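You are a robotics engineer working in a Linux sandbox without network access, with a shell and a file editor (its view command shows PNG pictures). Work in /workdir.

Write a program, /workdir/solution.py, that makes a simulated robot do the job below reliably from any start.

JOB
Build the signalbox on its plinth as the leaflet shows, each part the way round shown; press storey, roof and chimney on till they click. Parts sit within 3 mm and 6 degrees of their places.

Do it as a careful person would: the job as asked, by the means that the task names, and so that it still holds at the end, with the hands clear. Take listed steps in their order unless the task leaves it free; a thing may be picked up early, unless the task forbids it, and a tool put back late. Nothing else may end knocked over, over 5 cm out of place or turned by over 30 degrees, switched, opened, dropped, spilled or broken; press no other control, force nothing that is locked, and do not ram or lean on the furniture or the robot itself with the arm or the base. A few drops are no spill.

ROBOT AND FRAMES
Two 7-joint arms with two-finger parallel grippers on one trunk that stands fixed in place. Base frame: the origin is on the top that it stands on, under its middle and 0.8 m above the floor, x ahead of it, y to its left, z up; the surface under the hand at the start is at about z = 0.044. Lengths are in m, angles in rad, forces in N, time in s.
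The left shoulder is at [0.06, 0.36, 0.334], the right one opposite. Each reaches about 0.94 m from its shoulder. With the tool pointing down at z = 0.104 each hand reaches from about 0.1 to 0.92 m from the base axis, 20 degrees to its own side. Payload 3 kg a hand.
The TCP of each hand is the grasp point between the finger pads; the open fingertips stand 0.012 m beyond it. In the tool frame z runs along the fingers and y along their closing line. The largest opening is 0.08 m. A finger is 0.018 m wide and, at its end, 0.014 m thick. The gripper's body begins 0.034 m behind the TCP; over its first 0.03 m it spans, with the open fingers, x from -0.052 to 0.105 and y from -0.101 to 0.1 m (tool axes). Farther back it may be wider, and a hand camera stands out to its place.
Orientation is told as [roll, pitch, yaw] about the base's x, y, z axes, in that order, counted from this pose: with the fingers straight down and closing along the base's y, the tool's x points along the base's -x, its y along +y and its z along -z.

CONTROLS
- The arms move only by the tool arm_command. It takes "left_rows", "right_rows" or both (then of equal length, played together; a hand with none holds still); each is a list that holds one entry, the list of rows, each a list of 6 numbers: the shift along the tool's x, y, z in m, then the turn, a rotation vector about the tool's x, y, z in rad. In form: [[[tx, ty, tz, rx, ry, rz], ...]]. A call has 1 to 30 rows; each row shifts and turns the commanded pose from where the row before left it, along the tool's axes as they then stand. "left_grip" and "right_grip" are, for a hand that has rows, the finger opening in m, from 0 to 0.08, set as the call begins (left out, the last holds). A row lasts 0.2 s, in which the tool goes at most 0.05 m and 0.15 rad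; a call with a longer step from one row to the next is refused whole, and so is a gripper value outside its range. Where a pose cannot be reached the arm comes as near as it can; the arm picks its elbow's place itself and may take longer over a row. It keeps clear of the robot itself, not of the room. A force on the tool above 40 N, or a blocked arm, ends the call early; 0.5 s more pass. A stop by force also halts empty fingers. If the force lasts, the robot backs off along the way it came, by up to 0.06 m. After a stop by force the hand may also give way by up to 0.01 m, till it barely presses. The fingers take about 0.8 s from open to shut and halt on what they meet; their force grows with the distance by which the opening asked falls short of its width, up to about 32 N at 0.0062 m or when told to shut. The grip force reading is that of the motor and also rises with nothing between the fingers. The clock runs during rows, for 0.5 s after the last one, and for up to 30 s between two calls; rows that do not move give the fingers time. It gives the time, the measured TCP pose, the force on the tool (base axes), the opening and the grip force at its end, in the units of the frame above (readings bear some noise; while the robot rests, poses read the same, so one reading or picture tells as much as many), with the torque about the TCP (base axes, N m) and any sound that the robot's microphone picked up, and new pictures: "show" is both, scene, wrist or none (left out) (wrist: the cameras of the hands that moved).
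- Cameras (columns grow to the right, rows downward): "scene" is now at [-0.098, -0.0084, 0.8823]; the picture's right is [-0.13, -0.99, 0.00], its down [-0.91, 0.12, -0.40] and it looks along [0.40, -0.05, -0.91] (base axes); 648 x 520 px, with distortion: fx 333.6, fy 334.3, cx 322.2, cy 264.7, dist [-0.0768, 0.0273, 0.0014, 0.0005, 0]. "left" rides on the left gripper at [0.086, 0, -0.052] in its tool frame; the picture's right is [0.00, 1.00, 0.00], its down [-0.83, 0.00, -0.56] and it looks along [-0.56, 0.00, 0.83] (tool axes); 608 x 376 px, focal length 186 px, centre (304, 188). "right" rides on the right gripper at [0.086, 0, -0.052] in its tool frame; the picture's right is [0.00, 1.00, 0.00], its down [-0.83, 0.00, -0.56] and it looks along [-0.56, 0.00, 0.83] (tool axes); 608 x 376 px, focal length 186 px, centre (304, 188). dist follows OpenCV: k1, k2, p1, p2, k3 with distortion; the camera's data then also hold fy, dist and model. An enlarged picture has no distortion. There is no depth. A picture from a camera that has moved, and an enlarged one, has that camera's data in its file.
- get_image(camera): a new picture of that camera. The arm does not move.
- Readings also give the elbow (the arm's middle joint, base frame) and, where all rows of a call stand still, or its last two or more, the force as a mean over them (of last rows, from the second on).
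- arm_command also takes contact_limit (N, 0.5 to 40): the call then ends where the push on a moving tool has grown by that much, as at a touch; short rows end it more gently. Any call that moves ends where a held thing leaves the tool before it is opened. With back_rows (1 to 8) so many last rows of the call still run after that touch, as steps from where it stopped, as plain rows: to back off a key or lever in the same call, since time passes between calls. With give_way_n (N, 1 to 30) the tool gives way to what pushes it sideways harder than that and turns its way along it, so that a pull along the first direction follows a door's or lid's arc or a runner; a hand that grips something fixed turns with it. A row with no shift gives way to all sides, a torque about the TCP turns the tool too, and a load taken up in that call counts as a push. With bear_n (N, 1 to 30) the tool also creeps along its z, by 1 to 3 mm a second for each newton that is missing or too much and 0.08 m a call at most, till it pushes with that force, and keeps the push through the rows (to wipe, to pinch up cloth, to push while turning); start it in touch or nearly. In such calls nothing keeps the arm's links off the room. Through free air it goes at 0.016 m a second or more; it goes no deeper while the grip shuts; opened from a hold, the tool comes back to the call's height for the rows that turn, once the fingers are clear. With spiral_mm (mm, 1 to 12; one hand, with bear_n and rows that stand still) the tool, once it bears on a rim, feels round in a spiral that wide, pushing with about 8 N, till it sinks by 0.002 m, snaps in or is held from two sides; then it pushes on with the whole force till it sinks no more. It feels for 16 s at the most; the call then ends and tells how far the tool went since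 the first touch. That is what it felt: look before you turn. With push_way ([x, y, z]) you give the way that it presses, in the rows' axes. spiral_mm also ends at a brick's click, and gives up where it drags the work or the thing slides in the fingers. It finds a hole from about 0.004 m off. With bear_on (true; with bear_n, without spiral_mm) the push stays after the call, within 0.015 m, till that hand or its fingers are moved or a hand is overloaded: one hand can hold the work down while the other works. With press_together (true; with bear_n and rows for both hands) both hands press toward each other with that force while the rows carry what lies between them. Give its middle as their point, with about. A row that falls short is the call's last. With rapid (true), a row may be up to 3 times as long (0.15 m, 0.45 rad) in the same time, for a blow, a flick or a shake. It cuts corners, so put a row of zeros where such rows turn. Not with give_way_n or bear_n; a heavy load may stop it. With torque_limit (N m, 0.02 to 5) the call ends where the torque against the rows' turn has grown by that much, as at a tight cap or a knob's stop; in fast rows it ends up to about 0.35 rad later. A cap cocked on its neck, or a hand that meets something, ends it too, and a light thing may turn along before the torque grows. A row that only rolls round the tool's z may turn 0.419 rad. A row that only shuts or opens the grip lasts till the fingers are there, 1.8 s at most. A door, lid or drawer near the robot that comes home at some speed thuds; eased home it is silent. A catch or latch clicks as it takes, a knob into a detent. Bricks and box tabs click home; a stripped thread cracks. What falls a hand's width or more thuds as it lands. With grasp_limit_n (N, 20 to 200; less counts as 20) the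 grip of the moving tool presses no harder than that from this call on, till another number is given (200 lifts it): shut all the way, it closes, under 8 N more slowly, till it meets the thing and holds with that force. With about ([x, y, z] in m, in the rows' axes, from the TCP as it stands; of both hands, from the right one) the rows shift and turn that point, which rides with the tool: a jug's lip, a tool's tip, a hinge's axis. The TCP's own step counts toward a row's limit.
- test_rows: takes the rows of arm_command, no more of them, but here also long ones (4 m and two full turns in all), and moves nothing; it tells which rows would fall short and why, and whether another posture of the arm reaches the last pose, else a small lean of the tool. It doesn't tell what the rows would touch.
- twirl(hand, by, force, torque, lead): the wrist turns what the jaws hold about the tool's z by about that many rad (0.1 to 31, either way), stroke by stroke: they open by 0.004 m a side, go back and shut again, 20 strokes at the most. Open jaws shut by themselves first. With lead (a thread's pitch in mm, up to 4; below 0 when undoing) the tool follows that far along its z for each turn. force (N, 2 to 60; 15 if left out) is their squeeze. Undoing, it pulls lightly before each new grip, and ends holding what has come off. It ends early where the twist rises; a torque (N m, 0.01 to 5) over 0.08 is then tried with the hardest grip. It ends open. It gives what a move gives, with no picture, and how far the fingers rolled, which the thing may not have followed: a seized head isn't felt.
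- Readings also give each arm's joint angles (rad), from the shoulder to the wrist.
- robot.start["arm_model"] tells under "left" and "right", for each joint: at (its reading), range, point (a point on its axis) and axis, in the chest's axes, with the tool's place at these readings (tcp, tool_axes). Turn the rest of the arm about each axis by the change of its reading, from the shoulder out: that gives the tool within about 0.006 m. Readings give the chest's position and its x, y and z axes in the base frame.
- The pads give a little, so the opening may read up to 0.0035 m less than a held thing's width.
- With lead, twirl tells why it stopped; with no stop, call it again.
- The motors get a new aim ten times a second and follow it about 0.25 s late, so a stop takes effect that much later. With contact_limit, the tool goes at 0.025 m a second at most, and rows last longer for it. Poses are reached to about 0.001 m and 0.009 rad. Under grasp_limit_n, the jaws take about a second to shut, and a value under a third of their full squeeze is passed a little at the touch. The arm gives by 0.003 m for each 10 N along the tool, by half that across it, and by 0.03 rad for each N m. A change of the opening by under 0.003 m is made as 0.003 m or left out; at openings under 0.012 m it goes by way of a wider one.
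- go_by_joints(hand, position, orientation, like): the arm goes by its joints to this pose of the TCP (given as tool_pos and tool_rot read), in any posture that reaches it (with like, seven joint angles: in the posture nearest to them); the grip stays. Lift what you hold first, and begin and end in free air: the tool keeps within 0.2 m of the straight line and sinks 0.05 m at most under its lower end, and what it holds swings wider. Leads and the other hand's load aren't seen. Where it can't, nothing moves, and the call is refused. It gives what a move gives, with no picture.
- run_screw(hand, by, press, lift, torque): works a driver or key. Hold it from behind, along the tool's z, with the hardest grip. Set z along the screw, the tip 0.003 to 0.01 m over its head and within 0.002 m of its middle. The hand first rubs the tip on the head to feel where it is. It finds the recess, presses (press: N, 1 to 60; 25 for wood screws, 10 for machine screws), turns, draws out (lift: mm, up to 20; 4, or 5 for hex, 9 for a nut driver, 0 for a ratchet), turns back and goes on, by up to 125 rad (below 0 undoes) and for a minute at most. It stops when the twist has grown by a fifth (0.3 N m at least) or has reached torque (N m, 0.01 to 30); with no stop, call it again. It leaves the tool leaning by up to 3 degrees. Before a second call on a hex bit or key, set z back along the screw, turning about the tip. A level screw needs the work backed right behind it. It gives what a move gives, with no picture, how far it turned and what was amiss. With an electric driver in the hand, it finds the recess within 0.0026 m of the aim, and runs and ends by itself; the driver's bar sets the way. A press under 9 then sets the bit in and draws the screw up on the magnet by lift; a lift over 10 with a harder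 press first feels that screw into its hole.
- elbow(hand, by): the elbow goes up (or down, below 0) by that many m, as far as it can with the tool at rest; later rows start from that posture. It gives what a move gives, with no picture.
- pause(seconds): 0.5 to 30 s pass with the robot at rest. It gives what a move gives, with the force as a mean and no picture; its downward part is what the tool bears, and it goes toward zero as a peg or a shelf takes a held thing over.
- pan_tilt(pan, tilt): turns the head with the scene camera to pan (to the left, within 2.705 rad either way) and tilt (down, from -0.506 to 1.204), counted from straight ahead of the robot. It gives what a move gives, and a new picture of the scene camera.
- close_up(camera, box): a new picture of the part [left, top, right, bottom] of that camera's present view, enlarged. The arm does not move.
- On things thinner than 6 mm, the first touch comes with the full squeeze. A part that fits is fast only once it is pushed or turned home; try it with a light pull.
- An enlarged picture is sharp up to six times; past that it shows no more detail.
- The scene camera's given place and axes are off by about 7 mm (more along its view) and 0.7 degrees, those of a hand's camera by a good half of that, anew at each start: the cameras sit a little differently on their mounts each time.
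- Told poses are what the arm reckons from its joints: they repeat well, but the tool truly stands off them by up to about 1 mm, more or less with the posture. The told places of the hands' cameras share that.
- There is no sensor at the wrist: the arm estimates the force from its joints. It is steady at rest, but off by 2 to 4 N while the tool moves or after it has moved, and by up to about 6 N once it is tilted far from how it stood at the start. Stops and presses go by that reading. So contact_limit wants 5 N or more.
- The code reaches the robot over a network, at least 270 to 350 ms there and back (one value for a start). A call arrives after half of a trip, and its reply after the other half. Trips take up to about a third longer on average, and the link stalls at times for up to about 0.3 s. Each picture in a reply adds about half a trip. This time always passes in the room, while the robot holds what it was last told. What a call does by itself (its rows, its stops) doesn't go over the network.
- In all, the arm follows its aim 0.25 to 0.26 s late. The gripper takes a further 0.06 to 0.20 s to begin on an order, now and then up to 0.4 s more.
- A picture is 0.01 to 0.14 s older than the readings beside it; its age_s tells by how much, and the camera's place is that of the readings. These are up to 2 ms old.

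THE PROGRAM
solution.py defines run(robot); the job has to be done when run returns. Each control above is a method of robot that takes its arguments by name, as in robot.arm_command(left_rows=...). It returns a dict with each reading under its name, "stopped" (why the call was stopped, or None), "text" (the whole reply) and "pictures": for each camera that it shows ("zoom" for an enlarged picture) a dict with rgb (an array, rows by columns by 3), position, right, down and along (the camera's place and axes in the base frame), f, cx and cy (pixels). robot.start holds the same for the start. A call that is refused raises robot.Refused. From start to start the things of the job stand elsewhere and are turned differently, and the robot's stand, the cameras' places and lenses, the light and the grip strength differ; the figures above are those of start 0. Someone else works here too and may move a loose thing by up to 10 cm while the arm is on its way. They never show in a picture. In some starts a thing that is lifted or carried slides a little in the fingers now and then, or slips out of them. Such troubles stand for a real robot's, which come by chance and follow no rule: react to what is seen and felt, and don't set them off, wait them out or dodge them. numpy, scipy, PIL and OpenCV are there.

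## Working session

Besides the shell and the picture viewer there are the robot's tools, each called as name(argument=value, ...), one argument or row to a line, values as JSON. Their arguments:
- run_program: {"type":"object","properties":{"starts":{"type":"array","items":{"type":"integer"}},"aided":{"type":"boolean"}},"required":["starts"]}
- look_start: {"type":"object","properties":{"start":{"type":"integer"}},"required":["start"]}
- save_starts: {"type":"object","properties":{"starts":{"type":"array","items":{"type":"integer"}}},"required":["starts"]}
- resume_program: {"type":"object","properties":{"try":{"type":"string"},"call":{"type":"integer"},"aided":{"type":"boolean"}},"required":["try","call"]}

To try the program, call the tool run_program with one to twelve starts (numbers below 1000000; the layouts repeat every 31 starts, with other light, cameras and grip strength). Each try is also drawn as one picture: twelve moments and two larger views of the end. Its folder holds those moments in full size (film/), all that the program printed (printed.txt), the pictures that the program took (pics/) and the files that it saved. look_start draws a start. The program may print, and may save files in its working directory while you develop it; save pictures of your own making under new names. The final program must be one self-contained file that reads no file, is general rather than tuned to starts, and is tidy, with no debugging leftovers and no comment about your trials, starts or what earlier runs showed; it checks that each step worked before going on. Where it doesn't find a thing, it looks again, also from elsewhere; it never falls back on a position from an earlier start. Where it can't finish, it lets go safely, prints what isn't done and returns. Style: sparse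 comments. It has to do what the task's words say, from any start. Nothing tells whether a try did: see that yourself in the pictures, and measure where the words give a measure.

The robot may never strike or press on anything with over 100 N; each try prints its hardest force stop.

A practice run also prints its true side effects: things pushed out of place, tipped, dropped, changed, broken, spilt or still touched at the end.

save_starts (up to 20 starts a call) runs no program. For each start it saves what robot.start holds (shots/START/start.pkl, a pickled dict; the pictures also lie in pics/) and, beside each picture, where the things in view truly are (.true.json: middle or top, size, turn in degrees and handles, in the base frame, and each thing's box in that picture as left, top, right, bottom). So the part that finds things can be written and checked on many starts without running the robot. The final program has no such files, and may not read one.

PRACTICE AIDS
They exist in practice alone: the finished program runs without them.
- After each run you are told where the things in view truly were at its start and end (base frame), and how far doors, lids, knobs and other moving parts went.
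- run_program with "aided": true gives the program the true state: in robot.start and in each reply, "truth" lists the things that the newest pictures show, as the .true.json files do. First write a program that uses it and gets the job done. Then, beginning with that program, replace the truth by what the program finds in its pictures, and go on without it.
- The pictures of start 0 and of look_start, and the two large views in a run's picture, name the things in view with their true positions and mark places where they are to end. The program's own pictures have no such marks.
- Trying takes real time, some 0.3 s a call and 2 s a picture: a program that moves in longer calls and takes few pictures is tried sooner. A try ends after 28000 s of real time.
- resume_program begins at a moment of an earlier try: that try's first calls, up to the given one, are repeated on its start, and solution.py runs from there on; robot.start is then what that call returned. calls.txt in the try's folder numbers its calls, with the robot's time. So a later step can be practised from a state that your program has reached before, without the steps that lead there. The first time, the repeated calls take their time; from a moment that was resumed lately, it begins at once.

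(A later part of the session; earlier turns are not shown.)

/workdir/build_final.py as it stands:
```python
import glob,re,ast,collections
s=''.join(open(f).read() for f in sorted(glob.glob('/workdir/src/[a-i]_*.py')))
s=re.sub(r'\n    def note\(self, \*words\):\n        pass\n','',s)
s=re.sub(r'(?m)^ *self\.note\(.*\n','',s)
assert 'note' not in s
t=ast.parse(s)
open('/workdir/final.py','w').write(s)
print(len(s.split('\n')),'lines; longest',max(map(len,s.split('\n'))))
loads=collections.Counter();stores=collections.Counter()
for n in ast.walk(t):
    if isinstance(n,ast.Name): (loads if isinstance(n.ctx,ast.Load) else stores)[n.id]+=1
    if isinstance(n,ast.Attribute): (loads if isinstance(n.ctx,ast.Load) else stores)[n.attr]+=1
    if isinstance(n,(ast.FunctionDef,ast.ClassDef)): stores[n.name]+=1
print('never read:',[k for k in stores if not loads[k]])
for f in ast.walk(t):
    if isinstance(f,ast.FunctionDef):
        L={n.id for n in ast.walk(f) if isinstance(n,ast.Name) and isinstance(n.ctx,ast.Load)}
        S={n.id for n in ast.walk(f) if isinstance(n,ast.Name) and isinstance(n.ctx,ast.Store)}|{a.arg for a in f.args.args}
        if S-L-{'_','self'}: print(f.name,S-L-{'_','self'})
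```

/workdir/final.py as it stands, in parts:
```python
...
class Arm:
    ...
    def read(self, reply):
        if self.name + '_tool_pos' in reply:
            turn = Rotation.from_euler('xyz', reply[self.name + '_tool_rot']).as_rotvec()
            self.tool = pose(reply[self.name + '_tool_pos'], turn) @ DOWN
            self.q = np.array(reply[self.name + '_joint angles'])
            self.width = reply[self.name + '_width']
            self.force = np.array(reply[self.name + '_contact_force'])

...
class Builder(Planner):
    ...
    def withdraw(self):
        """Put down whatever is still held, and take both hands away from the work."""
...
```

```bash
cd /workdir && cat src/i_build.py
```

```text
# ---------------------------------------------------------------- building

SNUG = np.array([2.5 * MM, 1.8 * MM, 3 * DEG])
NARROWING = (2.5, 1.5, 1, 0.6, 0.5)
TIME_ALLOWED = 4000


class Builder(Planner):
    def pick(self, part, choice):
        arm, part.pose = choice.arm, choice.pose
        part.misses.append((arm, part.pose @ choice.grasp))
        self.park(arm.other)
        arm.grip(choice.opening)
        self.go(arm, choice.posture)
        view = self.snap(arm, part.outline(), 0.015).behind(self.things(part))
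        found = fit(part.shape, part.pose, [view], (3, 2, 1.5, 1, 0.6, 0.5), (part.pose, within(1, 0.5)))
        self.note('before grasp', found.share, found.seen, offset(part.pose, found.pose) / np.repeat([MM, DEG], 3))
        if found.share < 0.5 and found.seen > 20:
            part.misses.pop()
            raise Trouble('the %s is no longer where it was' % part.name)
        part.pose = found.pose
        self.close_on(part, choice)
        part.misses.pop()
        return arm

    def close_on(self, part, choice):
        """From the posture before the part, go in and shut the fingers on it."""
        arm, _, _, approach, opening, grasp, width, _ = choice
        start, goal = arm.aim, part.pose @ approach
        arm.move(self.entry(part, goal), goal, step=0.0045, contact_limit=9)
        if not arm.is_at(goal, 0.003):
            arm.move(start)
            raise Trouble('the fingers met something on the way to the %s' % part.name)
        arm.grip(0)
        self.note('gripped', arm.width / MM, width / MM, arm.force)
        if not max(width - 0.0045, 0.0006) < arm.width < max(width + 0.0015, opening - PICK_PLAY + 0.0015):
            arm.grip(opening)
            arm.move(start)
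            raise Trouble('the fingers did not close on the %s' % part.name)
        arm.hold = squared(inv(arm.tool) @ goal @ inv(grasp), grasp)
        arm.holds, arm.held_width, arm.span, arm.is_sure = part, arm.width, width, True
        arm.other.holds, part.setbacks = None, []

    def lift(self, arm):
        part = arm.holds
        if separation(part.boxes()[None], self.scene(part))[0] < 0.004:
            height = self.overhead(part, part.pose)
            if not arm.move(raised(arm.aim, 0.012), step=0.004):
                arm.move(raised(arm.aim, height - 0.012), step=0.012)

    def steady(self, view, base, part):
        """The view, shifted so that the base stands in it just where it is taken to be."""
        found = fit(base.shape, base.pose, [view.behind(self.things(base))], NARROWING, (base.pose, within(1.2, 0.2)))
        self.note('steady', view.arm.name, found.share, found.seen, offset(base.pose, found.pose) / np.repeat([MM, DEG], 3))
        view.drift = base.pose @ inv(found.pose) if found.share > 0.45 else np.eye(4)
        return view.behind(self.things(part))

    def post(self, arm, part, T):
        """Bring the other hand's camera to where it shows the part best when that is at T."""
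        hand = carried(T @ inv(part.pose) @ arm.tool, hand_boxes(arm.width)) if arm.holds else NOTHING
        blockers = np.vstack([self.things(part), hand])
        if self.move_to_see(arm.other, part.at(T), (0.3, 0.38), (40, 52, 62, 72), blockers, [arm.eye()] + self.posts):
            self.posts.append(arm.other.eye())

    def watch(self, arm, part):
        """Pictures of the part and its base from the working hand and from the other, if that is posted."""
        base = self.named[part.base]
        points = np.vstack([part.outline(), base.outline()])
        return [self.steady(self.snap(hand, points), base, part) for hand in [arm] + [arm.other] * bool(self.posts)]

    def gauge(self, arm, views):
        """Measure how the part sits in the hand; gives the pose at which the pictures show it."""
        part, tool = arm.holds, views[0].drift @ arm.tool
        spread = np.kron(np.eye(2), tool[:3, :3])
        firmness = spread @ within((3, 0.5, 3), (0.25, 4, 0.25)) @ spread.T
        fits = []

        def consider(T, bonus=0.0):
            found = fit(part.shape, T, views, NARROWING, (T, firmness))
            fits.append((agreement(part.shape, found, views) + bonus, found))
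            return max(fits, key=lambda pair: pair[0])[1]

        consider(tool @ arm.hold, 0.15 / len(views) ** 1.5)
        for slips in (SLIPS, WIDE_SLIPS):
            guesses = tool @ slips @ arm.hold
            for T in guesses[np.argsort(-likeness(part.shape, guesses, views, 0.002, 200))[:3]]:
                found = consider(T)
            if found.share > 0.65:
                break
        if part.dropped and part.turns == 1 and len(views) > 1:
            lead = max(merit for merit, _ in fits) - agreement(part.shape, found, views)
            for T in part.lookalikes(found.pose):
                found = consider(T, lead - 0.03)
        self.note('gauge', found.share, found.seen, offset(arm.hold, inv(tool) @ found.pose) / np.repeat([MM, DEG], 3), np.array([f[0] for f in fits]))
        if found.share < 0.55:
            if len(views) > 1 and found.seen > 100:
                arm.is_sure = False
                raise Shifted('the %s hangs askew in the fingers' % part.name)
            return tool @ arm.hold
        turned = part.name == 'storey' and way_round(found.pose, views) < -0.9
        arm.hold = inv(tool) @ found.pose @ rot_z(np.pi * turned)
        part.pose = arm.tool @ arm.hold
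        return tool @ arm.hold

    def own_view(self, arm):
        return self.snap(arm, arm.holds.outline(), 0.02).behind(self.things(arm.holds))

    def deliver(self, arm):
        """Take the part that the arm holds one step on: to its seat, to the other hand or onto the board."""
        part = arm.holds
        self.lift(arm)
        target = self.destination(arm, part, inv(arm.hold), arm.span)
        if part.stages is None and (part.setbacks or not target.kind):
            self.detour_value(part, [])
            target = self.destination(arm, part, inv(arm.hold), arm.span)
        self.note('deliver', target.kind, target.worth, target.kind and inv(self.plinth.pose) @ target.pose)
        if not target.kind or len(part.setbacks) > 3:
            return self.put_down(arm)
        part.setbacks.append((target.kind, target.pose))
        self.park(arm.other)
        self.go(arm, target.posture)
        self.posts = []
        if target.kind == 'meeting':
            return self.hand_over(arm, target.taker)
        if target.kind == 'seat' and not part.aside:
            self.seat(arm, target.pose)
            self.release(arm, target.pose)
            self.finish(arm, part)
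        else:
            self.stage(arm, target.pose)
            self.release(arm, target.pose)
            part.patience *= 0.7

    def tool_for(self, arm, T):
        """The tool pose that puts the held part at T."""
        goal = T @ inv(arm.hold)
        room = hand_room(goal[None], opened(np.array([arm.span]), SEAT_PLAY), self.scene(arm.holds))[0]
        if gap(goal, arm.tool)[1] > 0.25 or room < -0.001:
            raise Shifted('the %s has slid in the fingers' % arm.holds.name)
        return goal

    def stage(self, arm, T):
        self.gauge(arm, [self.own_view(arm)])
        goal = self.tool_for(arm, T)
        if not arm.move(raised(goal, 0.004), step=0.005, contact_limit=9):
            arm.move(raised(goal, -0.001), step=0.001, contact_limit=5)

    def hand_over(self, arm, taker):
        part = arm.holds
        taker.arm.grip(taker.opening)
        self.go(taker.arm, taker.posture)
        self.gauge(arm, [self.own_view(arm), self.snap(taker.arm, part.outline(), 0.02).behind(self.things(part))])
        room = side_by_side(inv(arm.hold), arm.span, taker.grasp[None], np.array([taker.width]))[0]
        if gap(part.pose, taker.pose)[1] > 0.6 or not room:
            raise Shifted('the %s has slid in the fingers' % part.name)
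        self.close_on(part, taker)
        arm.grip(opened(arm.span, PICK_PLAY))
        if not arm.move(arm.aim @ shift(z=-0.03), step=0.008):
            arm.move(arm.aim @ shift(z=0.03 - STANDOFF))

    def put_down(self, arm):
        """Lower what the hand holds onto a free place on the board till it touches, and let go."""
        part = arm.holds
        self.lift(arm)
        hang = -apply(DOWN @ arm.hold, part.shape.corners)[:, 2].min() if arm.is_sure else part.shape.radius
        above, below = max(hang, 0.012) + (0.04 if arm.is_sure else 0.03 + 0.6 * hang), max(hang, 0.016)
        goals = np.array([shift(*self.free_spot(part)) @ rot_z(yaw) @ DOWN for yaw in np.arange(12) * np.pi / 6])
        q, ease = arm.reach(raised(goals, above), self.scene(part), True)
        room = hand_room(raised(goals, below), np.full(len(goals), 0.08), self.things(part))
        best = np.argmax(np.clip(ease, 0, 0.6) * (0.001 + np.maximum(room, 0)) * arm.nearness(q))
        self.park(arm.other)
        self.go(arm, q[best])
        if not arm.move(raised(goals[best], below + 0.01), step=0.004, contact_limit=6):
            arm.move(raised(goals[best], below - 0.003), step=0.002, contact_limit=5)
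        self.release(arm, arm.tool @ arm.hold)
        part.dropped = self.shaken = True

    def release(self, arm, T):
        part, arm.holds = arm.holds, None
        part.pose, part.aside = arm.tool @ arm.hold, False
        arm.grip(opened(arm.span, SEAT_PLAY) if arm.is_sure else opened(arm.span, 0.03))
        back = self.entry(part, arm.aim) if arm.is_sure else raised(arm.aim, 0.06)
        part.pose = T
        arm.move(back, step=0.008)

    def drag(self, part, choice):
        arm, posture, touch, side, travel = choice
        part.visited += [part.middle(), part.middle() + travel]
        self.park(arm.other)
        arm.grip(0)
        self.go(arm, posture)
        if not arm.move(shift(*0.005 * side) @ touch, step=0.005, contact_limit=8):
            if side is UP:
                arm.move(raised(touch, -0.005), step=0.0015, contact_limit=5)
                downward = (-arm.aim[2, :3]).tolist()
                arm.move(arm.aim, arm.aim, shift(*travel) @ arm.aim, step=0.0035, bear_n=6, push_way=downward)
                arm.aim = arm.tool.copy()
            else:
                arm.move(touch, shift(*travel) @ touch, step=0.004, contact_limit=10)
            part.pose, part.dropped = shift(*(arm.tool - touch)[:2, 3]) @ part.pose, True
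        arm.move(shift(*0.005 * side) @ arm.aim, shift(*0.005 * side) @ arm.aim @ shift(z=-0.04), step=0.006)

    def seat(self, arm, T):
        part = arm.holds
        rim = part.depth - (T[2, 3] - (self.plinth.pose @ part.set_down)[2, 3])
        ready = raised(T, rim + 0.007)
        for _ in range(3):
            self.post(arm, part, ready)
            for look in range(3):
                before = arm.hold
                views = self.watch(arm, part)
                hold = inv(arm.tool) @ self.gauge(arm, views)
                if gap(before, arm.hold)[1] > 5 * DEG:
                    self.post(arm, part, part.pose)
                    arm.hold = before
                    hold = inv(arm.tool) @ self.gauge(arm, views + self.watch(arm, part)[1:])
                self.tool_for(arm, T)
                if look and gap(before, arm.hold)[0] < 0.0015 and gap(before, arm.hold)[1] < 1.2 * DEG:
                    break
                arm.move(ready @ inv(hold), step=0.005, contact_limit=10)
            if self.insert(arm, T @ inv(hold), rim):
                return
            arm.move(raised(arm.tool, max(ready[2, 3] - (arm.tool @ hold)[2, 3], 0.005)), step=0.004)
        raise Trouble('the %s does not go into its place' % part.name)

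    def insert(self, arm, goal, rim):
        """Lower the hand to the goal, feeling for the way in where the part lands on the rim."""
        def height():
            self.note('  at', offset(goal, arm.tool) / np.repeat([MM, DEG], 3), arm.force)
            return arm.tool[2, 3] - goal[2, 3]

        part, clicks = arm.holds, self.clicks
        if arm.move(raised(goal, rim + 0.002), step=0.003, contact_limit=12):
            return False
        stopped = arm.move(raised(goal, max(rim - 0.005, -0.001)), step=0.001, contact_limit=7)
        if part.clicks:
            arm.bear(24, -UP, 8)
            if self.clicks == clicks and height() > 0.0012:
                arm.move(raised(goal, rim + 0.002), step=0.002)
                arm.bear(26, -UP, spiral_mm=3)
            part.clicked = self.clicks > clicks
            return height() < 0.0012 or part.clicked
        if stopped and height() > rim - 0.0015:
            arm.bear(10, -UP, spiral_mm=3)
            if height() > rim - 0.002:
                return False
            goal = shift(*(arm.tool - goal)[:2, 3]) @ goal
        if height() > 0.006:
            arm.move(raised(goal, 0.003), step=0.003, contact_limit=10)
        arm.bear(7, -UP)
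        return height() < max(0.0018, rim - 0.015)

    def push(self, part, T, ways, travel, force):
        """Push with the fingertips on the part till it stands at T; it begins that far short of it."""
        value = self.fitness(part, ways, T, 0, 0.0005, 0.006)
        for row, arm in zip(value, self.arms):
            row /= 1 + 0.1 / np.sqrt(np.abs(arm.q - PARKED).sum() + 1e-6)
        short = shift(*(0.004 * unit(travel) + travel))
        for side, turn, k in zip(*np.unravel_index(np.argsort(-value, axis=None)[:8], value.shape)):
            arm, twin, tool = self.arms[side], part.copies(T)[turn], ways.tool[k]
            postures = value[side, turn, k] > 0 and self.way_in(arm, part, short @ twin, tool, ways.width[k], 0)
            if postures:
                break
        else:
            raise Trouble('no hand can push on the %s' % part.name)
        self.park(arm.other)
        self.posts = []
        arm.grip(ways.width[k])
        self.go(arm, postures[0])
        start, goal = arm.aim, twin @ tool
        if not arm.move(short @ goal, step=0.005, contact_limit=9):
            arm.move(goal, step=0.0015, contact_limit=8)
        self.note('  pushed', offset(goal, arm.tool) / np.repeat([MM, DEG], 3), arm.force)
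        arm.bear(force, -travel, 8)
        self.note('  bore', offset(goal, arm.tool) / np.repeat([MM, DEG], 3), arm.force)
        arm.move(arm.aim @ shift(z=-0.012), start, step=0.008)
        return arm

    def press(self, part, height):
        yaws, opening = ([0], 0.046) if part.name == 'storey' else (np.arange(4) * np.pi / 4, 0)
        ways = pushes([shift(*part.top) @ rot_z(yaw) @ DOWN for yaw in yaws], opening)
        clicks = self.clicks
        arm = self.push(part, self.seat_of(part), ways, height * UP, 30 if part.clicks else 8)
        part.clicked |= self.clicks > clicks
        return arm

    def slide_in(self, stairs):
        treads = [shift(0.005, -0.0283 + 0.00519 * k, 0.0136 + 0.0072 * k) for k in (1, 2)]
        ways = pushes([tread @ rot_z(yaw * DEG) @ rot_x((54 + lean) * DEG) @ shift(z=0.009 * np.sin(lean * DEG))
                       @ DOWN @ rot_z(roll * DEG)
                       for tread in treads for yaw in (-8, 0) for lean in (6, 12) for roll in (75, 90, 105)])
        arm = self.push(stairs, raised(self.seat_of(stairs), 0.003), ways, -STAIRS_SLIDE * self.plinth.pose[:3, 1], 6)
        stairs.pose = self.seat_of(stairs)
        return arm

    def seat_near(self, part):
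        return min(part.copies(self.seat_of(part)), key=lambda twin: gap(twin, part.pose)[1])

    def misfit(self, part):
        """How far the part is from its seat: sideways, upward and in its turn."""
        centre = shift(*part.shape.centre)
        error = offset(self.seat_near(part) @ centre, part.pose @ centre)
        return np.array([np.linalg.norm(error[:2]), error[2], np.linalg.norm(error[3:] * (1, 1, part.turns <= 4))])

    def inspect(self, arm, part):
        """Measure where the part stands in or over its seat."""
        seat = self.seat_near(part)
        if not self.posts:
            self.post(arm, part, seat)
        views = self.watch(arm, part)
        way, reach = (-self.plinth.pose[:3, 1], STAIRS_SLIDE) if part.name == 'stairs' else (UP, part.depth)
        short = standing_at(np.outer(np.arange(0.002, reach + MM, 0.002), way)) @ seat
        guesses = [seat, part.pose, *short[np.argsort(-likeness(part.shape, short, views, 0.0015, 300))[:4]]]
        fits = [fit(part.shape, T, views, prior=(T, within(0.7, 1))) for T in guesses]
        merits = [agreement(part.shape, found, views) for found in fits]
        found = fits[np.argmax(merits) if max(merits) > merits[0] + 0.02 else 0]
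        part.pose = found.pose
        self.note('misfit', found.share, found.seen, self.misfit(part) / (MM, MM, DEG), np.array(merits))
        if found.share < 0.5 and not part.clicked:
            raise Trouble('the %s is not seen in its place' % part.name)

    def finish(self, arm, part):
        """Bring a part that has been let go at its seat right home."""
        if part.name == 'stairs' and self.misfit(part)[0] > SNUG[0]:
            arm = self.slide_in(part)
        for attempt in range(3):
            self.inspect(arm, part)
            error = self.misfit(part)
            if part.clicked or (error < SNUG).all() and (attempt == 2 or not part.clicks):
                part.pose, part.fitted = self.seat_of(part), True
                return
            if attempt < 2 and error[0] < SNUG[0]:
                arm = self.press(part, max(error[1], 0) + 0.002)
            elif attempt < 2 and part.name == 'stairs' and abs((inv(self.seat_of(part)) @ part.pose)[0, 3]) < 0.003:
                arm = self.slide_in(part)
            else:
                break
        raise Trouble('the %s does not sit right' % part.name)

    def holder(self):
        return next((arm for arm in self.arms if arm.holds), None)

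    def advance(self, part):
        """One attempt to bring the part, or else what a hand still holds, a step on."""
        arm = self.holder()
        if arm and not arm.is_sure:
            return self.put_down(arm)
        if arm:
            self.gauge(arm, [self.own_view(arm)])
            return self.deliver(arm)
        self.locate(part)
        if part.tries > 1 and (self.misfit(part) < SNUG).all():
            self.posts = []
            return self.finish(self.nearest_arm(part), part)
        self.review(part)
        choice = self.choose_grasp(part)
        if choice is None or choice.value < DOUBTFUL:
            obstacle = None if part.aside else self.obstacle(part)
            if obstacle:
                obstacle.aside, obstacle.tries = True, obstacle.tries + 1
                return self.advance(obstacle)
            drag = (choice is None or part.tries % 3) and self.choose_drag(part, 0.002 if choice else 0)
            if drag:
                return self.drag(part, drag)
            choice = choice and self.choose_grasp(part)
        if choice is None:
            raise Trouble('the %s lies where no hand can take it' % part.name)
        return self.deliver(self.pick(part, choice))

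    def next_part(self):
        """The first part that isn't in place. After a fall, seek what fell and check the loose fittings again."""
        storey = self.named['storey']
        if self.shaken and not self.holder():
            self.shaken = False
            for part in self.parts:
                if part.pose is None:
                    with contextlib.suppress(Trouble):
                        self.locate(part)
            if storey.pose is None or self.misfit(storey)[0] > 0.05:
                self.named['heater'].fitted = self.named['lever frame'].fitted = False
        return next((part for part in self.parts if not part.fitted), None)

    def build(self):
        for _ in range(2):
            with contextlib.suppress(Trouble):
                self.survey()
                break
        else:
            self.survey()
        for part in iter(self.next_part, None):
            part.tries, part.aside = part.tries + 1, False
            if part.tries > 25 or self.clock > TIME_ALLOWED:
                raise Trouble('the %s would not go into its place' % part.name)
            try:
                self.advance(part)
            except Trouble as trouble:
                self.note('TROUBLE', trouble)
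                print('Trying again, since %s.' % trouble)
                if isinstance(trouble, Shifted):
                    del part.setbacks[-1:]

    def withdraw(self):
        """Put down whatever is still held, and take both hands away from the work."""
        for _ in range(3):
            with contextlib.suppress(Trouble):
                if self.holder():
                    self.put_down(self.holder())
            for arm in self.arms:
                with contextlib.suppress(Trouble):
                    if not arm.holds:
                        self.park(arm)


def run(robot):
    builder = Builder(robot)
    try:
        builder.build()
    except Trouble as trouble:
        print('Stopped, since %s.' % trouble)
    finally:
        builder.withdraw()
    missing = [part.name for part in builder.parts if not part.fitted]
    print('Not in place: %s.' % ', '.join(missing) if missing else 'The signalbox is built.')
```

```bash
cd /workdir && python3 - <<'EOF'
s=open('src/i_build.py').read()
a="""    except Trouble as trouble:
        print('Stopped, since %s.' % trouble)
    finally:
        builder.withdraw()
"""
b="""    except Trouble as trouble:
        print('Stopped, since %s.' % trouble)
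    except (ArithmeticError, AttributeError, LookupError, TypeError, ValueError, cv2.error) as error:
        print('Stopped by an error: %r.' % error)
    finally:
        builder.withdraw()
"""
assert a in s
open('src/i_build.py','w').write(s.replace(a,b))
EOF
python3 build_final.py && head -30 final.py && grep -n "#" final.py | head -60 && grep -n -i -E "start [0-9]|trial|debug|pickle|open\(|truth|todo|earlier run" final.py; python3 -c "import numpy as np; print(issubclass(np.linalg.LinAlgError, ValueError))"
```

```text
2531 lines; longest 120
never read: ['_']
push {'row'}
import collections
import contextlib
import copy
import itertools

import cv2
import numpy as np
from scipy.spatial import ConvexHull
from scipy.spatial.transform import Rotation

MM = 1e-3
DEG = np.pi / 180
UP = np.array([0.0, 0.0, 1.0])
DOWN = np.diag([-1.0, 1.0, -1.0, 1.0])


# ---------------------------------------------------------------- poses

def unit(v):
    return v / np.maximum(np.linalg.norm(v, axis=-1, keepdims=True), 1e-12)


def pose(p=(0, 0, 0), turn=(0, 0, 0)):
    T = np.eye(4)
    T[:3, :3] = Rotation.from_rotvec(turn).as_matrix()
    T[:3, 3] = p
    return T


def shift(x=0.0, y=0.0, z=0.0):
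17:# ---------------------------------------------------------------- poses
94:# ---------------------------------------------------------------- shapes
205:# ---------------------------------------------------------------- collision boxes
286:# ---------------------------------------------------------------- arm kinematics
317:        bulge = a[5] * np.sign(a[0] @ UP)  # the two forearms are mirror images
405:# ---------------------------------------------------------------- pictures
532:# ---------------------------------------------------------------- matching shapes to pictures
764:# ---------------------------------------------------------------- motion
1103:# ---------------------------------------------------------------- the kit (mm; x toward the stairs, y to the back)
1373:# ---------------------------------------------------------------- the bench, and looking at it
1378:# Table top and board, and the room to keep out of, as they lie around the plinth.
1703:# ---------------------------------------------------------------- grasps
1836:# ---------------------------------------------------------------- choosing grasps and places
2116:# ---------------------------------------------------------------- building
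600:        trials = jostle(shape, poses, spread, copies, random)
601:        flat = trials.reshape(-1, 4, 4)
603:        poses, scores = trials[np.arange(len(poses)), scores.argmax(1)], scores.max(1)
2048:            trials = frame @ SLIDE_STEPS @ inv(frame) @ part.pose
2049:            clear = separation(carried(trials, part.body), scene, 0.002) > -0.001
2050:            part = part.at(trials[clear.argmax()])
True
```

```bash
cd /workdir && cp final.py solution.py && cp final.py final_v1.py
```

```text
(no output)
```

run_program(
  starts=[319,322,323,324,328,330],
)

```text
start 319: the program ran to its end; ended at 1574 s after 811 calls; force stops 1, the hardest at 40 N; side effects: none; picture: runs/037_start319/film.png
truly, at the start (base frame, m): long blind wall middle [0.497, 0.26, 0.044], turned -90.0 degrees; short blind wall middle [0.407, 0.26, 0.044], turned -90.0 degrees; door wall middle [0.362, 0.26, 0.044], turned -90.0 degrees; window wall middle [0.452, 0.26, 0.044], turned -90.0 degrees; plank floor middle [0.231, 0.315, 0.023], turned -140.0 degrees; lever frame middle [0.263, -0.05, 0.034], turned -154.0 degrees; black model heater middle [0.257, -0.31, 0.036], turned -90.0 degrees; green staircase middle [0.277, 0.143, 0.046], turned 122.0 degrees; glazed storey middle [0.174, -0.11, 0.028], turned -89.0 degrees; slate roof middle [0.164, 0.125, 0.025], turned -179.0 degrees; brick chimney middle [0.315, -0.432, 0.022], turned -169.0 degrees; leaflet middle [0.44, -0.257, 0.147], turned -90.0 degrees; tied bundle of pipes middle [0.577, -0.117, 0.072], turned -90.0 degrees; digger stick middle [0.628, -0.412, 0.229], turned to -0.0 degrees (shut 0.0, open 28.0); servo push rod middle [0.612, -0.422, 0.214], turned to 0.0 degrees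 (shut 0.0, open 80.0); servo horn middle [0.626, -0.425, 0.238], turned to -0.0 degrees (shut 0.0, open 80.0)
truly, at the end (base frame, m): long blind wall middle [0.456, 0.08, 0.054], turned 90.0 degrees; short blind wall middle [0.43, 0.028, 0.054], turned 180.0 degrees; door wall middle [0.43, 0.133, 0.054], turned 0.0 degrees; window wall middle [0.404, 0.08, 0.054], turned -90.0 degrees; plank floor middle [0.43, 0.08, 0.088], turned -90.0 degrees; lever frame middle [0.421, 0.074, 0.108], turned -91.0 degrees; black model heater middle [0.442, 0.117, 0.11], turned -85.0 degrees; green staircase middle [0.425, 0.007, 0.056], turned -90.0 degrees; glazed storey middle [0.43, 0.08, 0.116], turned -90.0 degrees; slate roof middle [0.43, 0.08, 0.156], turned -90.0 degrees; brick chimney middle [0.431, 0.11, 0.185], turned 180.0 degrees
truly, parts that move: digger stick turns from 0 (shut) to 28 (open) degrees: -0 at the start, -0 to -0 on the way, -0 at the end; servo push rod turns from 0 (shut) to 80 (open) degrees: 0 at the start, 0 to 0 on the way, 0 at the end; servo horn turns from 0 (shut) to 80 (open) degrees: -0 at the start, -0 to -0 on the way, -0 at the end; yellow wagon fourth wheelset turns from 0 (shut) to 360 (open) degrees: -0 at the start, -0 to -0 on the way, -0 at the end; yellow wagon third wheelset turns from 0 (shut) to 360 (open) degrees: -0 at the start, -0 to -0 on the way, -0 at the end
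The signalbox is built.

start 322: the program ran to its end; ended at 1323 s after 635 calls; force stops 0; side effects: none; picture: runs/037_start322/film.png
truly, at the start (base frame, m): long blind wall middle [0.497, 0.26, 0.044], turned -90.0 degrees; short blind wall middle [0.407, 0.26, 0.044], turned -90.0 degrees; door wall middle [0.362, 0.26, 0.044], turned -90.0 degrees; window wall middle [0.452, 0.26, 0.044], turned -90.0 degrees; plank floor middle [0.232, 0.28, 0.023], turned -172.0 degrees; lever frame middle [0.166, -0.198, 0.02], turned -58.0 degrees; black model heater middle [0.257, -0.31, 0.036], turned -90.0 degrees; green staircase middle [0.339, 0.117, 0.046], turned -14.0 degrees; glazed storey middle [0.21, 0.127, 0.042], turned -49.0 degrees; slate roof middle [0.216, -0.054, 0.031], turned -30.0 degrees; brick chimney middle [0.241, -0.424, 0.022], turned 51.0 degrees; stick push rod middle [0.655, -0.417, 0.261], turned to 0.0 degrees (shut 0.0, open 80.0); model goods shed middle [0.755, -0.15, 0.085], turned -90.0 degrees; digger stick middle [0.629, -0.412, 0.229], turned to -0.0 degrees (shut 0.0, open 28.0); stick servo horn middle [0.661, -0.42, 0.237], turned to -0.0 degrees (shut 0.0, open 80.0); pipe with the small wire loop middle [0.613, -0.105, 0.071], turned -90.0 degrees
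truly, at the end (base frame, m): long blind wall middle [0.456, 0.08, 0.054], turned -90.0 degrees; short blind wall middle [0.43, 0.029, 0.054], turned -180.0 degrees; door wall middle [0.43, 0.133, 0.054], turned -180.0 degrees; window wall middle [0.403, 0.08, 0.054], turned -90.0 degrees; plank floor middle [0.43, 0.081, 0.088], turned -90.0 degrees; lever frame middle [0.421, 0.075, 0.108], turned 90.0 degrees; black model heater middle [0.441, 0.117, 0.11], turned -83.0 degrees; green staircase middle [0.425, 0.007, 0.056], turned -90.0 degrees; glazed storey middle [0.43, 0.081, 0.116], turned -90.0 degrees; slate roof middle [0.43, 0.081, 0.156], turned -90.0 degrees; brick chimney middle [0.43, 0.111, 0.185], turned -180.0 degrees
truly, parts that move: stick push rod turns from 0 (shut) to 80 (open) degrees: 0 at the start, 0 to 0 on the way, 0 at the end; digger stick turns from 0 (shut) to 28 (open) degrees: -0 at the start, -0 to -0 on the way, -0 at the end; stick servo horn turns from 0 (shut) to 80 (open) degrees: -0 at the start, -0 to -0 on the way, -0 at the end; yellow wagon fourth wheelset turns from 0 (shut) to 360 (open) degrees: -0 at the start, -0 to -0 on the way, -0 at the end; yellow wagon third wheelset turns from 0 (shut) to 360 (open) degrees: -0 at the start, -0 to -0 on the way, -0 at the end; bucket link turns from 0 (shut) to 80 (open) degrees: 0 at the start, 0 to 0 on the way, 0 at the end; servo push rod turns from 0 (shut) to 80 (open) degrees: 0 at the start, 0 to 0 on the way, 0 at the end; bucket rocker turns from 0 (shut) to 80 (open) degrees: -0 at the start, -0 to -0 on the way, -0 at the end
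The signalbox is built.

start 323: the program ran to its end; ended at 1424 s after 690 calls; force stops 0; side effects: none; picture: runs/037_start323/film.png
truly, at the start (base frame, m): long blind wall middle [0.497, 0.26, 0.044], turned -90.0 degrees; short blind wall middle [0.407, 0.26, 0.044], turned -90.0 degrees; door wall middle [0.362, 0.26, 0.044], turned -90.0 degrees; window wall middle [0.452, 0.26, 0.044], turned -90.0 degrees; plank floor middle [0.321, 0.336, 0.021], turned -3.0 degrees; lever frame middle [0.209, -0.205, 0.034], turned 79.0 degrees; black model heater middle [0.257, -0.31, 0.036], turned -90.0 degrees; green staircase middle [0.162, -0.185, 0.032], turned 178.0 degrees; glazed storey middle [0.208, 0.12, 0.042], turned 13.0 degrees; slate roof middle [0.212, -0.032, 0.031], turned 36.0 degrees; brick chimney middle [0.314, -0.313, 0.022], turned -161.0 degrees; leaflet middle [0.44, -0.257, 0.147], turned -90.0 degrees; tied bundle of pipes middle [0.577, -0.116, 0.072], turned -90.0 degrees; pipe with the small wire loop middle [0.613, -0.105, 0.071], turned -90.0 degrees; yellow wagon middle [0.594, -0.122, 0.04], turned -90.0 degrees; digger stick middle [0.629, -0.412, 0.229], turned to -0.0 degrees (shut 0.0, open 28.0)
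truly, at the end (base frame, m): long blind wall middle [0.456, 0.08, 0.054], turned -90.0 degrees; short blind wall middle [0.43, 0.028, 0.054], turned -180.0 degrees; door wall middle [0.429, 0.132, 0.054], turned 0.0 degrees; window wall middle [0.403, 0.08, 0.054], turned -90.0 degrees; plank floor middle [0.429, 0.08, 0.088], turned -90.0 degrees; lever frame middle [0.42, 0.074, 0.108], turned 90.0 degrees; black model heater middle [0.44, 0.116, 0.11], turned -88.0 degrees; green staircase middle [0.425, 0.006, 0.056], turned -90.0 degrees; glazed storey middle [0.429, 0.08, 0.116], turned -90.0 degrees; slate roof middle [0.429, 0.08, 0.157], turned -90.0 degrees; brick chimney middle [0.429, 0.11, 0.185], turned 0.0 degrees
truly, parts that move: digger stick turns from 0 (shut) to 28 (open) degrees: -0 at the start, -0 to -0 on the way, -0 at the end; yellow wagon fourth wheelset turns from 0 (shut) to 360 (open) degrees: -0 at the start, -0 to -0 on the way, -0 at the end; bucket link turns from 0 (shut) to 80 (open) degrees: 0 at the start, 0 to 0 on the way, 0 at the end; servo push rod turns from 0 (shut) to 80 (open) degrees: 0 at the start, 0 to 0 on the way, 0 at the end; servo horn turns from 0 (shut) to 80 (open) degrees: -0 at the start, -0 to -0 on the way, -0 at the end; bucket rocker turns from 0 (shut) to 80 (open) degrees: -0 at the start, -0 to -0 on the way, -0 at the end; yellow wagon third wheelset turns from 0 (shut) to 360 (open) degrees: -0 at the start, -0 to -0 on the way, -0 at the end; stick push rod turns from 0 (shut) to 80 (open) degrees: 0 at the start, 0 to 0 on the way, 0 at the end
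Trying again, since the chimney is no longer where it was.
The signalbox is built.

start 324: the program ran to its end; ended at 1279 s after 636 calls; force stops 0; side effects: none; picture: runs/037_start324/film.png
truly, at the start (base frame, m): long blind wall middle [0.497, 0.26, 0.044], turned -90.0 degrees; short blind wall middle [0.407, 0.26, 0.044], turned -90.0 degrees; door wall middle [0.362, 0.26, 0.044], turned -90.0 degrees; window wall middle [0.452, 0.26, 0.044], turned -90.0 degrees; plank floor middle [0.208, 0.281, 0.023], turned -88.0 degrees; lever frame middle [0.221, -0.368, 0.034], turned 137.0 degrees; black model heater middle [0.257, -0.31, 0.036], turned -90.0 degrees; green staircase middle [0.172, -0.154, 0.032], turned -14.0 degrees; glazed storey middle [0.258, 0.133, 0.042], turned 78.0 degrees; slate roof middle [0.239, -0.027, 0.031], turned -97.0 degrees; brick chimney middle [0.297, -0.448, 0.022], turned -130.0 degrees; tied bundle of pipes middle [0.577, -0.116, 0.072], turned -90.0 degrees; leaflet middle [0.44, -0.257, 0.147], turned -90.0 degrees; pipe with the small wire loop middle [0.613, -0.105, 0.071], turned -90.0 degrees; yellow wagon middle [0.594, -0.122, 0.04], turned -90.0 degrees; bucket link middle [0.595, -0.403, 0.173], turned to 0.0 degrees (shut 0.0, open 80.0)
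truly, at the end (base frame, m): long blind wall middle [0.456, 0.08, 0.054], turned -90.0 degrees; short blind wall middle [0.43, 0.028, 0.054], turned 180.0 degrees; door wall middle [0.43, 0.132, 0.054], turned -180.0 degrees; window wall middle [0.404, 0.08, 0.054], turned -90.0 degrees; plank floor middle [0.43, 0.081, 0.088], turned -90.0 degrees; lever frame middle [0.422, 0.075, 0.108], turned -90.0 degrees; black model heater middle [0.442, 0.117, 0.11], turned -90.0 degrees; green staircase middle [0.425, 0.007, 0.056], turned -90.0 degrees; glazed storey middle [0.43, 0.081, 0.116], turned -90.0 degrees; slate roof middle [0.43, 0.081, 0.156], turned -90.0 degrees; brick chimney middle [0.431, 0.111, 0.185], turned -180.0 degrees
truly, parts that move: bucket link turns from 0 (shut) to 80 (open) degrees: 0 at the start, 0 to 0 on the way, 0 at the end; digger stick turns from 0 (shut) to 28 (open) degrees: -0 at the start, -0 to -0 on the way, -0 at the end; stick push rod turns from 0 (shut) to 80 (open) degrees: 0 at the start, 0 to 0 on the way, 0 at the end; yellow wagon fourth wheelset turns from 0 (shut) to 360 (open) degrees: -0 at the start, -0 to -0 on the way, -0 at the end; servo push rod turns from 0 (shut) to 80 (open) degrees: 0 at the start, 0 to 0 on the way, 0 at the end; servo horn turns from 0 (shut) to 80 (open) degrees: -0 at the start, -0 to -0 on the way, -0 at the end; bucket rocker turns from 0 (shut) to 80 (open) degrees: -0 at the start, -0 to -0 on the way, -0 at the end; yellow wagon third wheelset turns from 0 (shut) to 360 (open) degrees: -0 at the start, -0 to -0 on the way, -0 at the end
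Trying again, since the floor has slid in the fingers.
The signalbox is built.

start 328: the program ran to its end; ended at 1611 s after 832 calls; force stops 0; side effects: none; picture: runs/037_start328/film.png
truly, at the start (base frame, m): long blind wall middle [0.497, 0.26, 0.044], turned -90.0 degrees; short blind wall middle [0.407, 0.26, 0.044], turned -90.0 degrees; door wall middle [0.362, 0.26, 0.044], turned -90.0 degrees; window wall middle [0.452, 0.26, 0.044], turned -90.0 degrees; plank floor middle [0.239, 0.236, 0.023], turned -178.0 degrees; lever frame middle [0.315, -0.176, 0.034], turned -98.0 degrees; black model heater middle [0.257, -0.31, 0.036], turned -90.0 degrees; green staircase middle [0.153, -0.053, 0.032], turned -50.0 degrees; glazed storey middle [0.158, -0.2, 0.036], turned -11.0 degrees; slate roof middle [0.24, 0.093, 0.031], turned 106.0 degrees; brick chimney middle [0.312, -0.301, 0.022], turned 27.0 degrees; digger stick middle [0.629, -0.412, 0.229], turned to -0.0 degrees (shut 0.0, open 28.0); servo horn middle [0.626, -0.425, 0.238], turned to -0.0 degrees (shut 0.0, open 80.0); bucket rocker middle [0.603, -0.405, 0.184], turned to -0.0 degrees (shut 0.0, open 80.0); servo push rod middle [0.612, -0.422, 0.214], turned to 0.0 degrees (shut 0.0, open 80.0); bucket link middle [0.595, -0.403, 0.173], turned to 0.0 degrees (shut 0.0, open 80.0)
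truly, at the end (base frame, m): long blind wall middle [0.455, 0.079, 0.054], turned -90.0 degrees; short blind wall middle [0.429, 0.027, 0.054], turned -180.0 degrees; door wall middle [0.429, 0.132, 0.054], turned 0.0 degrees; window wall middle [0.404, 0.079, 0.054], turned -90.0 degrees; plank floor middle [0.43, 0.079, 0.088], turned -90.0 degrees; lever frame middle [0.421, 0.073, 0.108], turned -90.0 degrees; black model heater middle [0.441, 0.115, 0.11], turned -52.0 degrees; green staircase middle [0.153, -0.053, 0.032], turned -50.0 degrees; glazed storey middle [0.265, -0.223, 0.042], turned -17.0 degrees; slate roof middle [0.24, 0.093, 0.031], turned 106.0 degrees; brick chimney middle [0.312, -0.301, 0.022], turned 27.0 degrees
truly, parts that move: digger stick turns from 0 (shut) to 28 (open) degrees: -0 at the start, -0 to -0 on the way, -0 at the end; servo horn turns from 0 (shut) to 80 (open) degrees: -0 at the start, -0 to -0 on the way, -0 at the end; bucket rocker turns from 0 (shut) to 80 (open) degrees: -0 at the start, -0 to -0 on the way, -0 at the end; servo push rod turns from 0 (shut) to 80 (open) degrees: 0 at the start, 0 to 0 on the way, 0 at the end; bucket link turns from 0 (shut) to 80 (open) degrees: 0 at the start, 0 to 0 on the way, 0 at the end; yellow wagon fourth wheelset turns from 0 (shut) to 360 (open) degrees: -0 at the start, -0 to -0 on the way, -0 at the end; yellow wagon third wheelset turns from 0 (shut) to 360 (open) degrees: -0 at the start, -0 to -0 on the way, -0 at the end; yellow wagon coupling loop turns from 0 (shut) to 50 (open) degrees: -0 at the start, -0 to -0 on the way, -0 at the end
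Trying again, since the lever frame shifted in the fingers.
Trying again, since the storey slipped out of the fingers.
Trying again, since the left arm strays from its way.
Trying again, since the left arm strays from its way.
Trying again, since the left arm strays from its way.
Trying again, since the left arm strays from its way.
Trying again, since the left arm strays from its way.
Trying again, since the left arm strays from its way.
Trying again, since the left arm strays from its way.
Trying again, since the left arm strays from its way.
Trying again, since the left arm strays from its way.
Trying again, since the left arm strays from its way.
Trying again, since the left arm strays from its way.
Trying again, since the left arm strays from its way.
Trying again, since the left arm strays from its way.
Trying again, since the left arm strays from its way.
Trying again, since the left arm strays from its way.
Trying again, since the left arm strays from its way.
Trying again, since the left arm strays from its way.
Trying again, since the left arm strays from its way.
Trying again, since the left arm strays from its way.
Trying again, since the left arm strays from its way.
Trying again, since the left arm strays from its way.
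Trying again, since the left arm strays from its way.
Trying again, since the left arm strays from its way.
Trying again, since the left arm strays from its way.
Stopped, since the storey would not go into its place.
Not in place: storey, roof, chimney, stairs.

start 330: the program ran to its end; ended at 1229 s after 590 calls; force stops 0; side effects: none; picture: runs/037_start330/film.png
truly, at the start (base frame, m): long blind wall middle [0.497, 0.31, 0.044], turned -90.0 degrees; short blind wall middle [0.407, 0.31, 0.044], turned -90.0 degrees; door wall middle [0.362, 0.31, 0.044], turned -90.0 degrees; window wall middle [0.452, 0.31, 0.044], turned -90.0 degrees; plank floor middle [0.254, 0.389, 0.021], turned 42.0 degrees; lever frame middle [0.264, -0.141, 0.034], turned 113.0 degrees; black model heater middle [0.257, -0.26, 0.036], turned -90.0 degrees; green staircase middle [0.17, -0.218, 0.032], turned 71.0 degrees; glazed storey middle [0.304, 0.18, 0.042], turned -170.0 degrees; slate roof middle [0.245, 0.069, 0.031], turned -162.0 degrees; brick chimney middle [0.235, -0.216, 0.022], turned -115.0 degrees; tied bundle of pipes middle [0.577, -0.067, 0.072], turned -90.0 degrees; pipe with the small wire loop middle [0.613, -0.055, 0.071], turned -90.0 degrees; yellow wagon middle [0.594, -0.072, 0.04], turned -90.0 degrees; model yard hut middle [0.691, -0.036, 0.075], turned -90.0 degrees; yellow wagon fourth wheelset middle [0.594, 0.041, 0.024], turned to -0.0 degrees (shut 0.0, open 360.0)
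truly, at the end (base frame, m): long blind wall middle [0.456, 0.131, 0.054], turned -90.0 degrees; short blind wall middle [0.43, 0.078, 0.054], turned -180.0 degrees; door wall middle [0.43, 0.182, 0.054], turned -180.0 degrees; window wall middle [0.404, 0.13, 0.054], turned -90.0 degrees; plank floor middle [0.43, 0.131, 0.088], turned -90.0 degrees; lever frame middle [0.422, 0.124, 0.108], turned 90.0 degrees; black model heater middle [0.442, 0.167, 0.11], turned -74.0 degrees; green staircase middle [0.425, 0.057, 0.056], turned -90.0 degrees; glazed storey middle [0.43, 0.131, 0.116], turned -90.0 degrees; slate roof middle [0.43, 0.131, 0.157], turned -90.0 degrees; brick chimney middle [0.43, 0.161, 0.185], turned 0.0 degrees
truly, parts that move: yellow wagon fourth wheelset turns from 0 (shut) to 360 (open) degrees: -0 at the start, -0 to -0 on the way, -0 at the end; bucket link turns from 0 (shut) to 80 (open) degrees: 0 at the start, 0 to 0 on the way, 0 at the end; bucket rocker turns from 0 (shut) to 80 (open) degrees: -0 at the start, -0 to -0 on the way, -0 at the end; servo push rod turns from 0 (shut) to 80 (open) degrees: 0 at the start, 0 to 0 on the way, 0 at the end; digger stick turns from 0 (shut) to 28 (open) degrees: -0 at the start, -0 to -0 on the way, -0 at the end; yellow wagon third wheelset turns from 0 (shut) to 360 (open) degrees: -0 at the start, -0 to -0 on the way, -0 at the end; stick push rod turns from 0 (shut) to 80 (open) degrees: 0 at the start, 0 to 0 on the way, 0 at the end; stick servo horn turns from 0 (shut) to 80 (open) degrees: -0 at the start, -0 to -0 on the way, -0 at the end
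The signalbox is built.
```

```bash
cd /workdir && ls runs/037_start328 && wc -l runs/037_start328/calls.txt && sed -n '1,3p' runs/037_start328/calls.txt | cut -c1-400 && echo ... && sed -n '440,500p' runs/037_start328/calls.txt | cut -c1-200
```

```text
calls.txt
film
film.png
pics
printed.txt
solution.py
832 runs/037_start328/calls.txt
1 3.9 s arm_command
2 6.5 s go_by_joints
3 9.8 s arm_command
...
440 890.2 s go_by_joints
441 891.5 s go_by_joints
442 892.9 s go_by_joints
443 894.3 s go_by_joints
444 895.6 s go_by_joints
445 897.0 s go_by_joints
446 898.4 s go_by_joints
447 899.9 s go_by_joints
448 901.2 s go_by_joints
449 902.6 s go_by_joints
450 903.0 s close_up
451 908.0 s go_by_joints
452 910.5 s go_by_joints
453 910.9 s close_up
454 911.5 s close_up
455 914.7 s go_by_joints
456 917.3 s go_by_joints
457 919.2 s go_by_joints
458 920.7 s go_by_joints
459 922.2 s go_by_joints
460 923.8 s go_by_joints
461 924.2 s close_up
462 926.4 s go_by_joints
463 928.0 s go_by_joints
464 929.6 s go_by_joints
465 931.3 s go_by_joints
466 932.9 s go_by_joints
467 934.5 s go_by_joints
468 936.1 s go_by_joints
469 937.7 s go_by_joints
470 938.0 s close_up
471 944.2 s go_by_joints
472 947.0 s go_by_joints
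473 947.3 s close_up
474 947.9 s close_up
475 950.7 s go_by_joints
476 952.4 s go_by_joints
477 954.2 s arm_command
478 956.2 s arm_command
479 958.0 s arm_command
480 959.9 s arm_command
481 961.9 s arm_command
482 963.7 s arm_command
483 965.6 s arm_command
484 967.5 s arm_command
485 969.4 s arm_command
486 971.3 s arm_command
487 974.1 s go_by_joints
488 976.9 s go_by_joints
489 978.8 s arm_command
490 980.7 s arm_command
491 982.6 s arm_command
492 984.5 s arm_command
493 986.3 s arm_command
494 988.2 s arm_command
495 990.1 s arm_command
496 992.0 s arm_command
497 993.9 s arm_command
498 995.8 s arm_command
499 997.7 s arm_command
500 999.6 s arm_command
```

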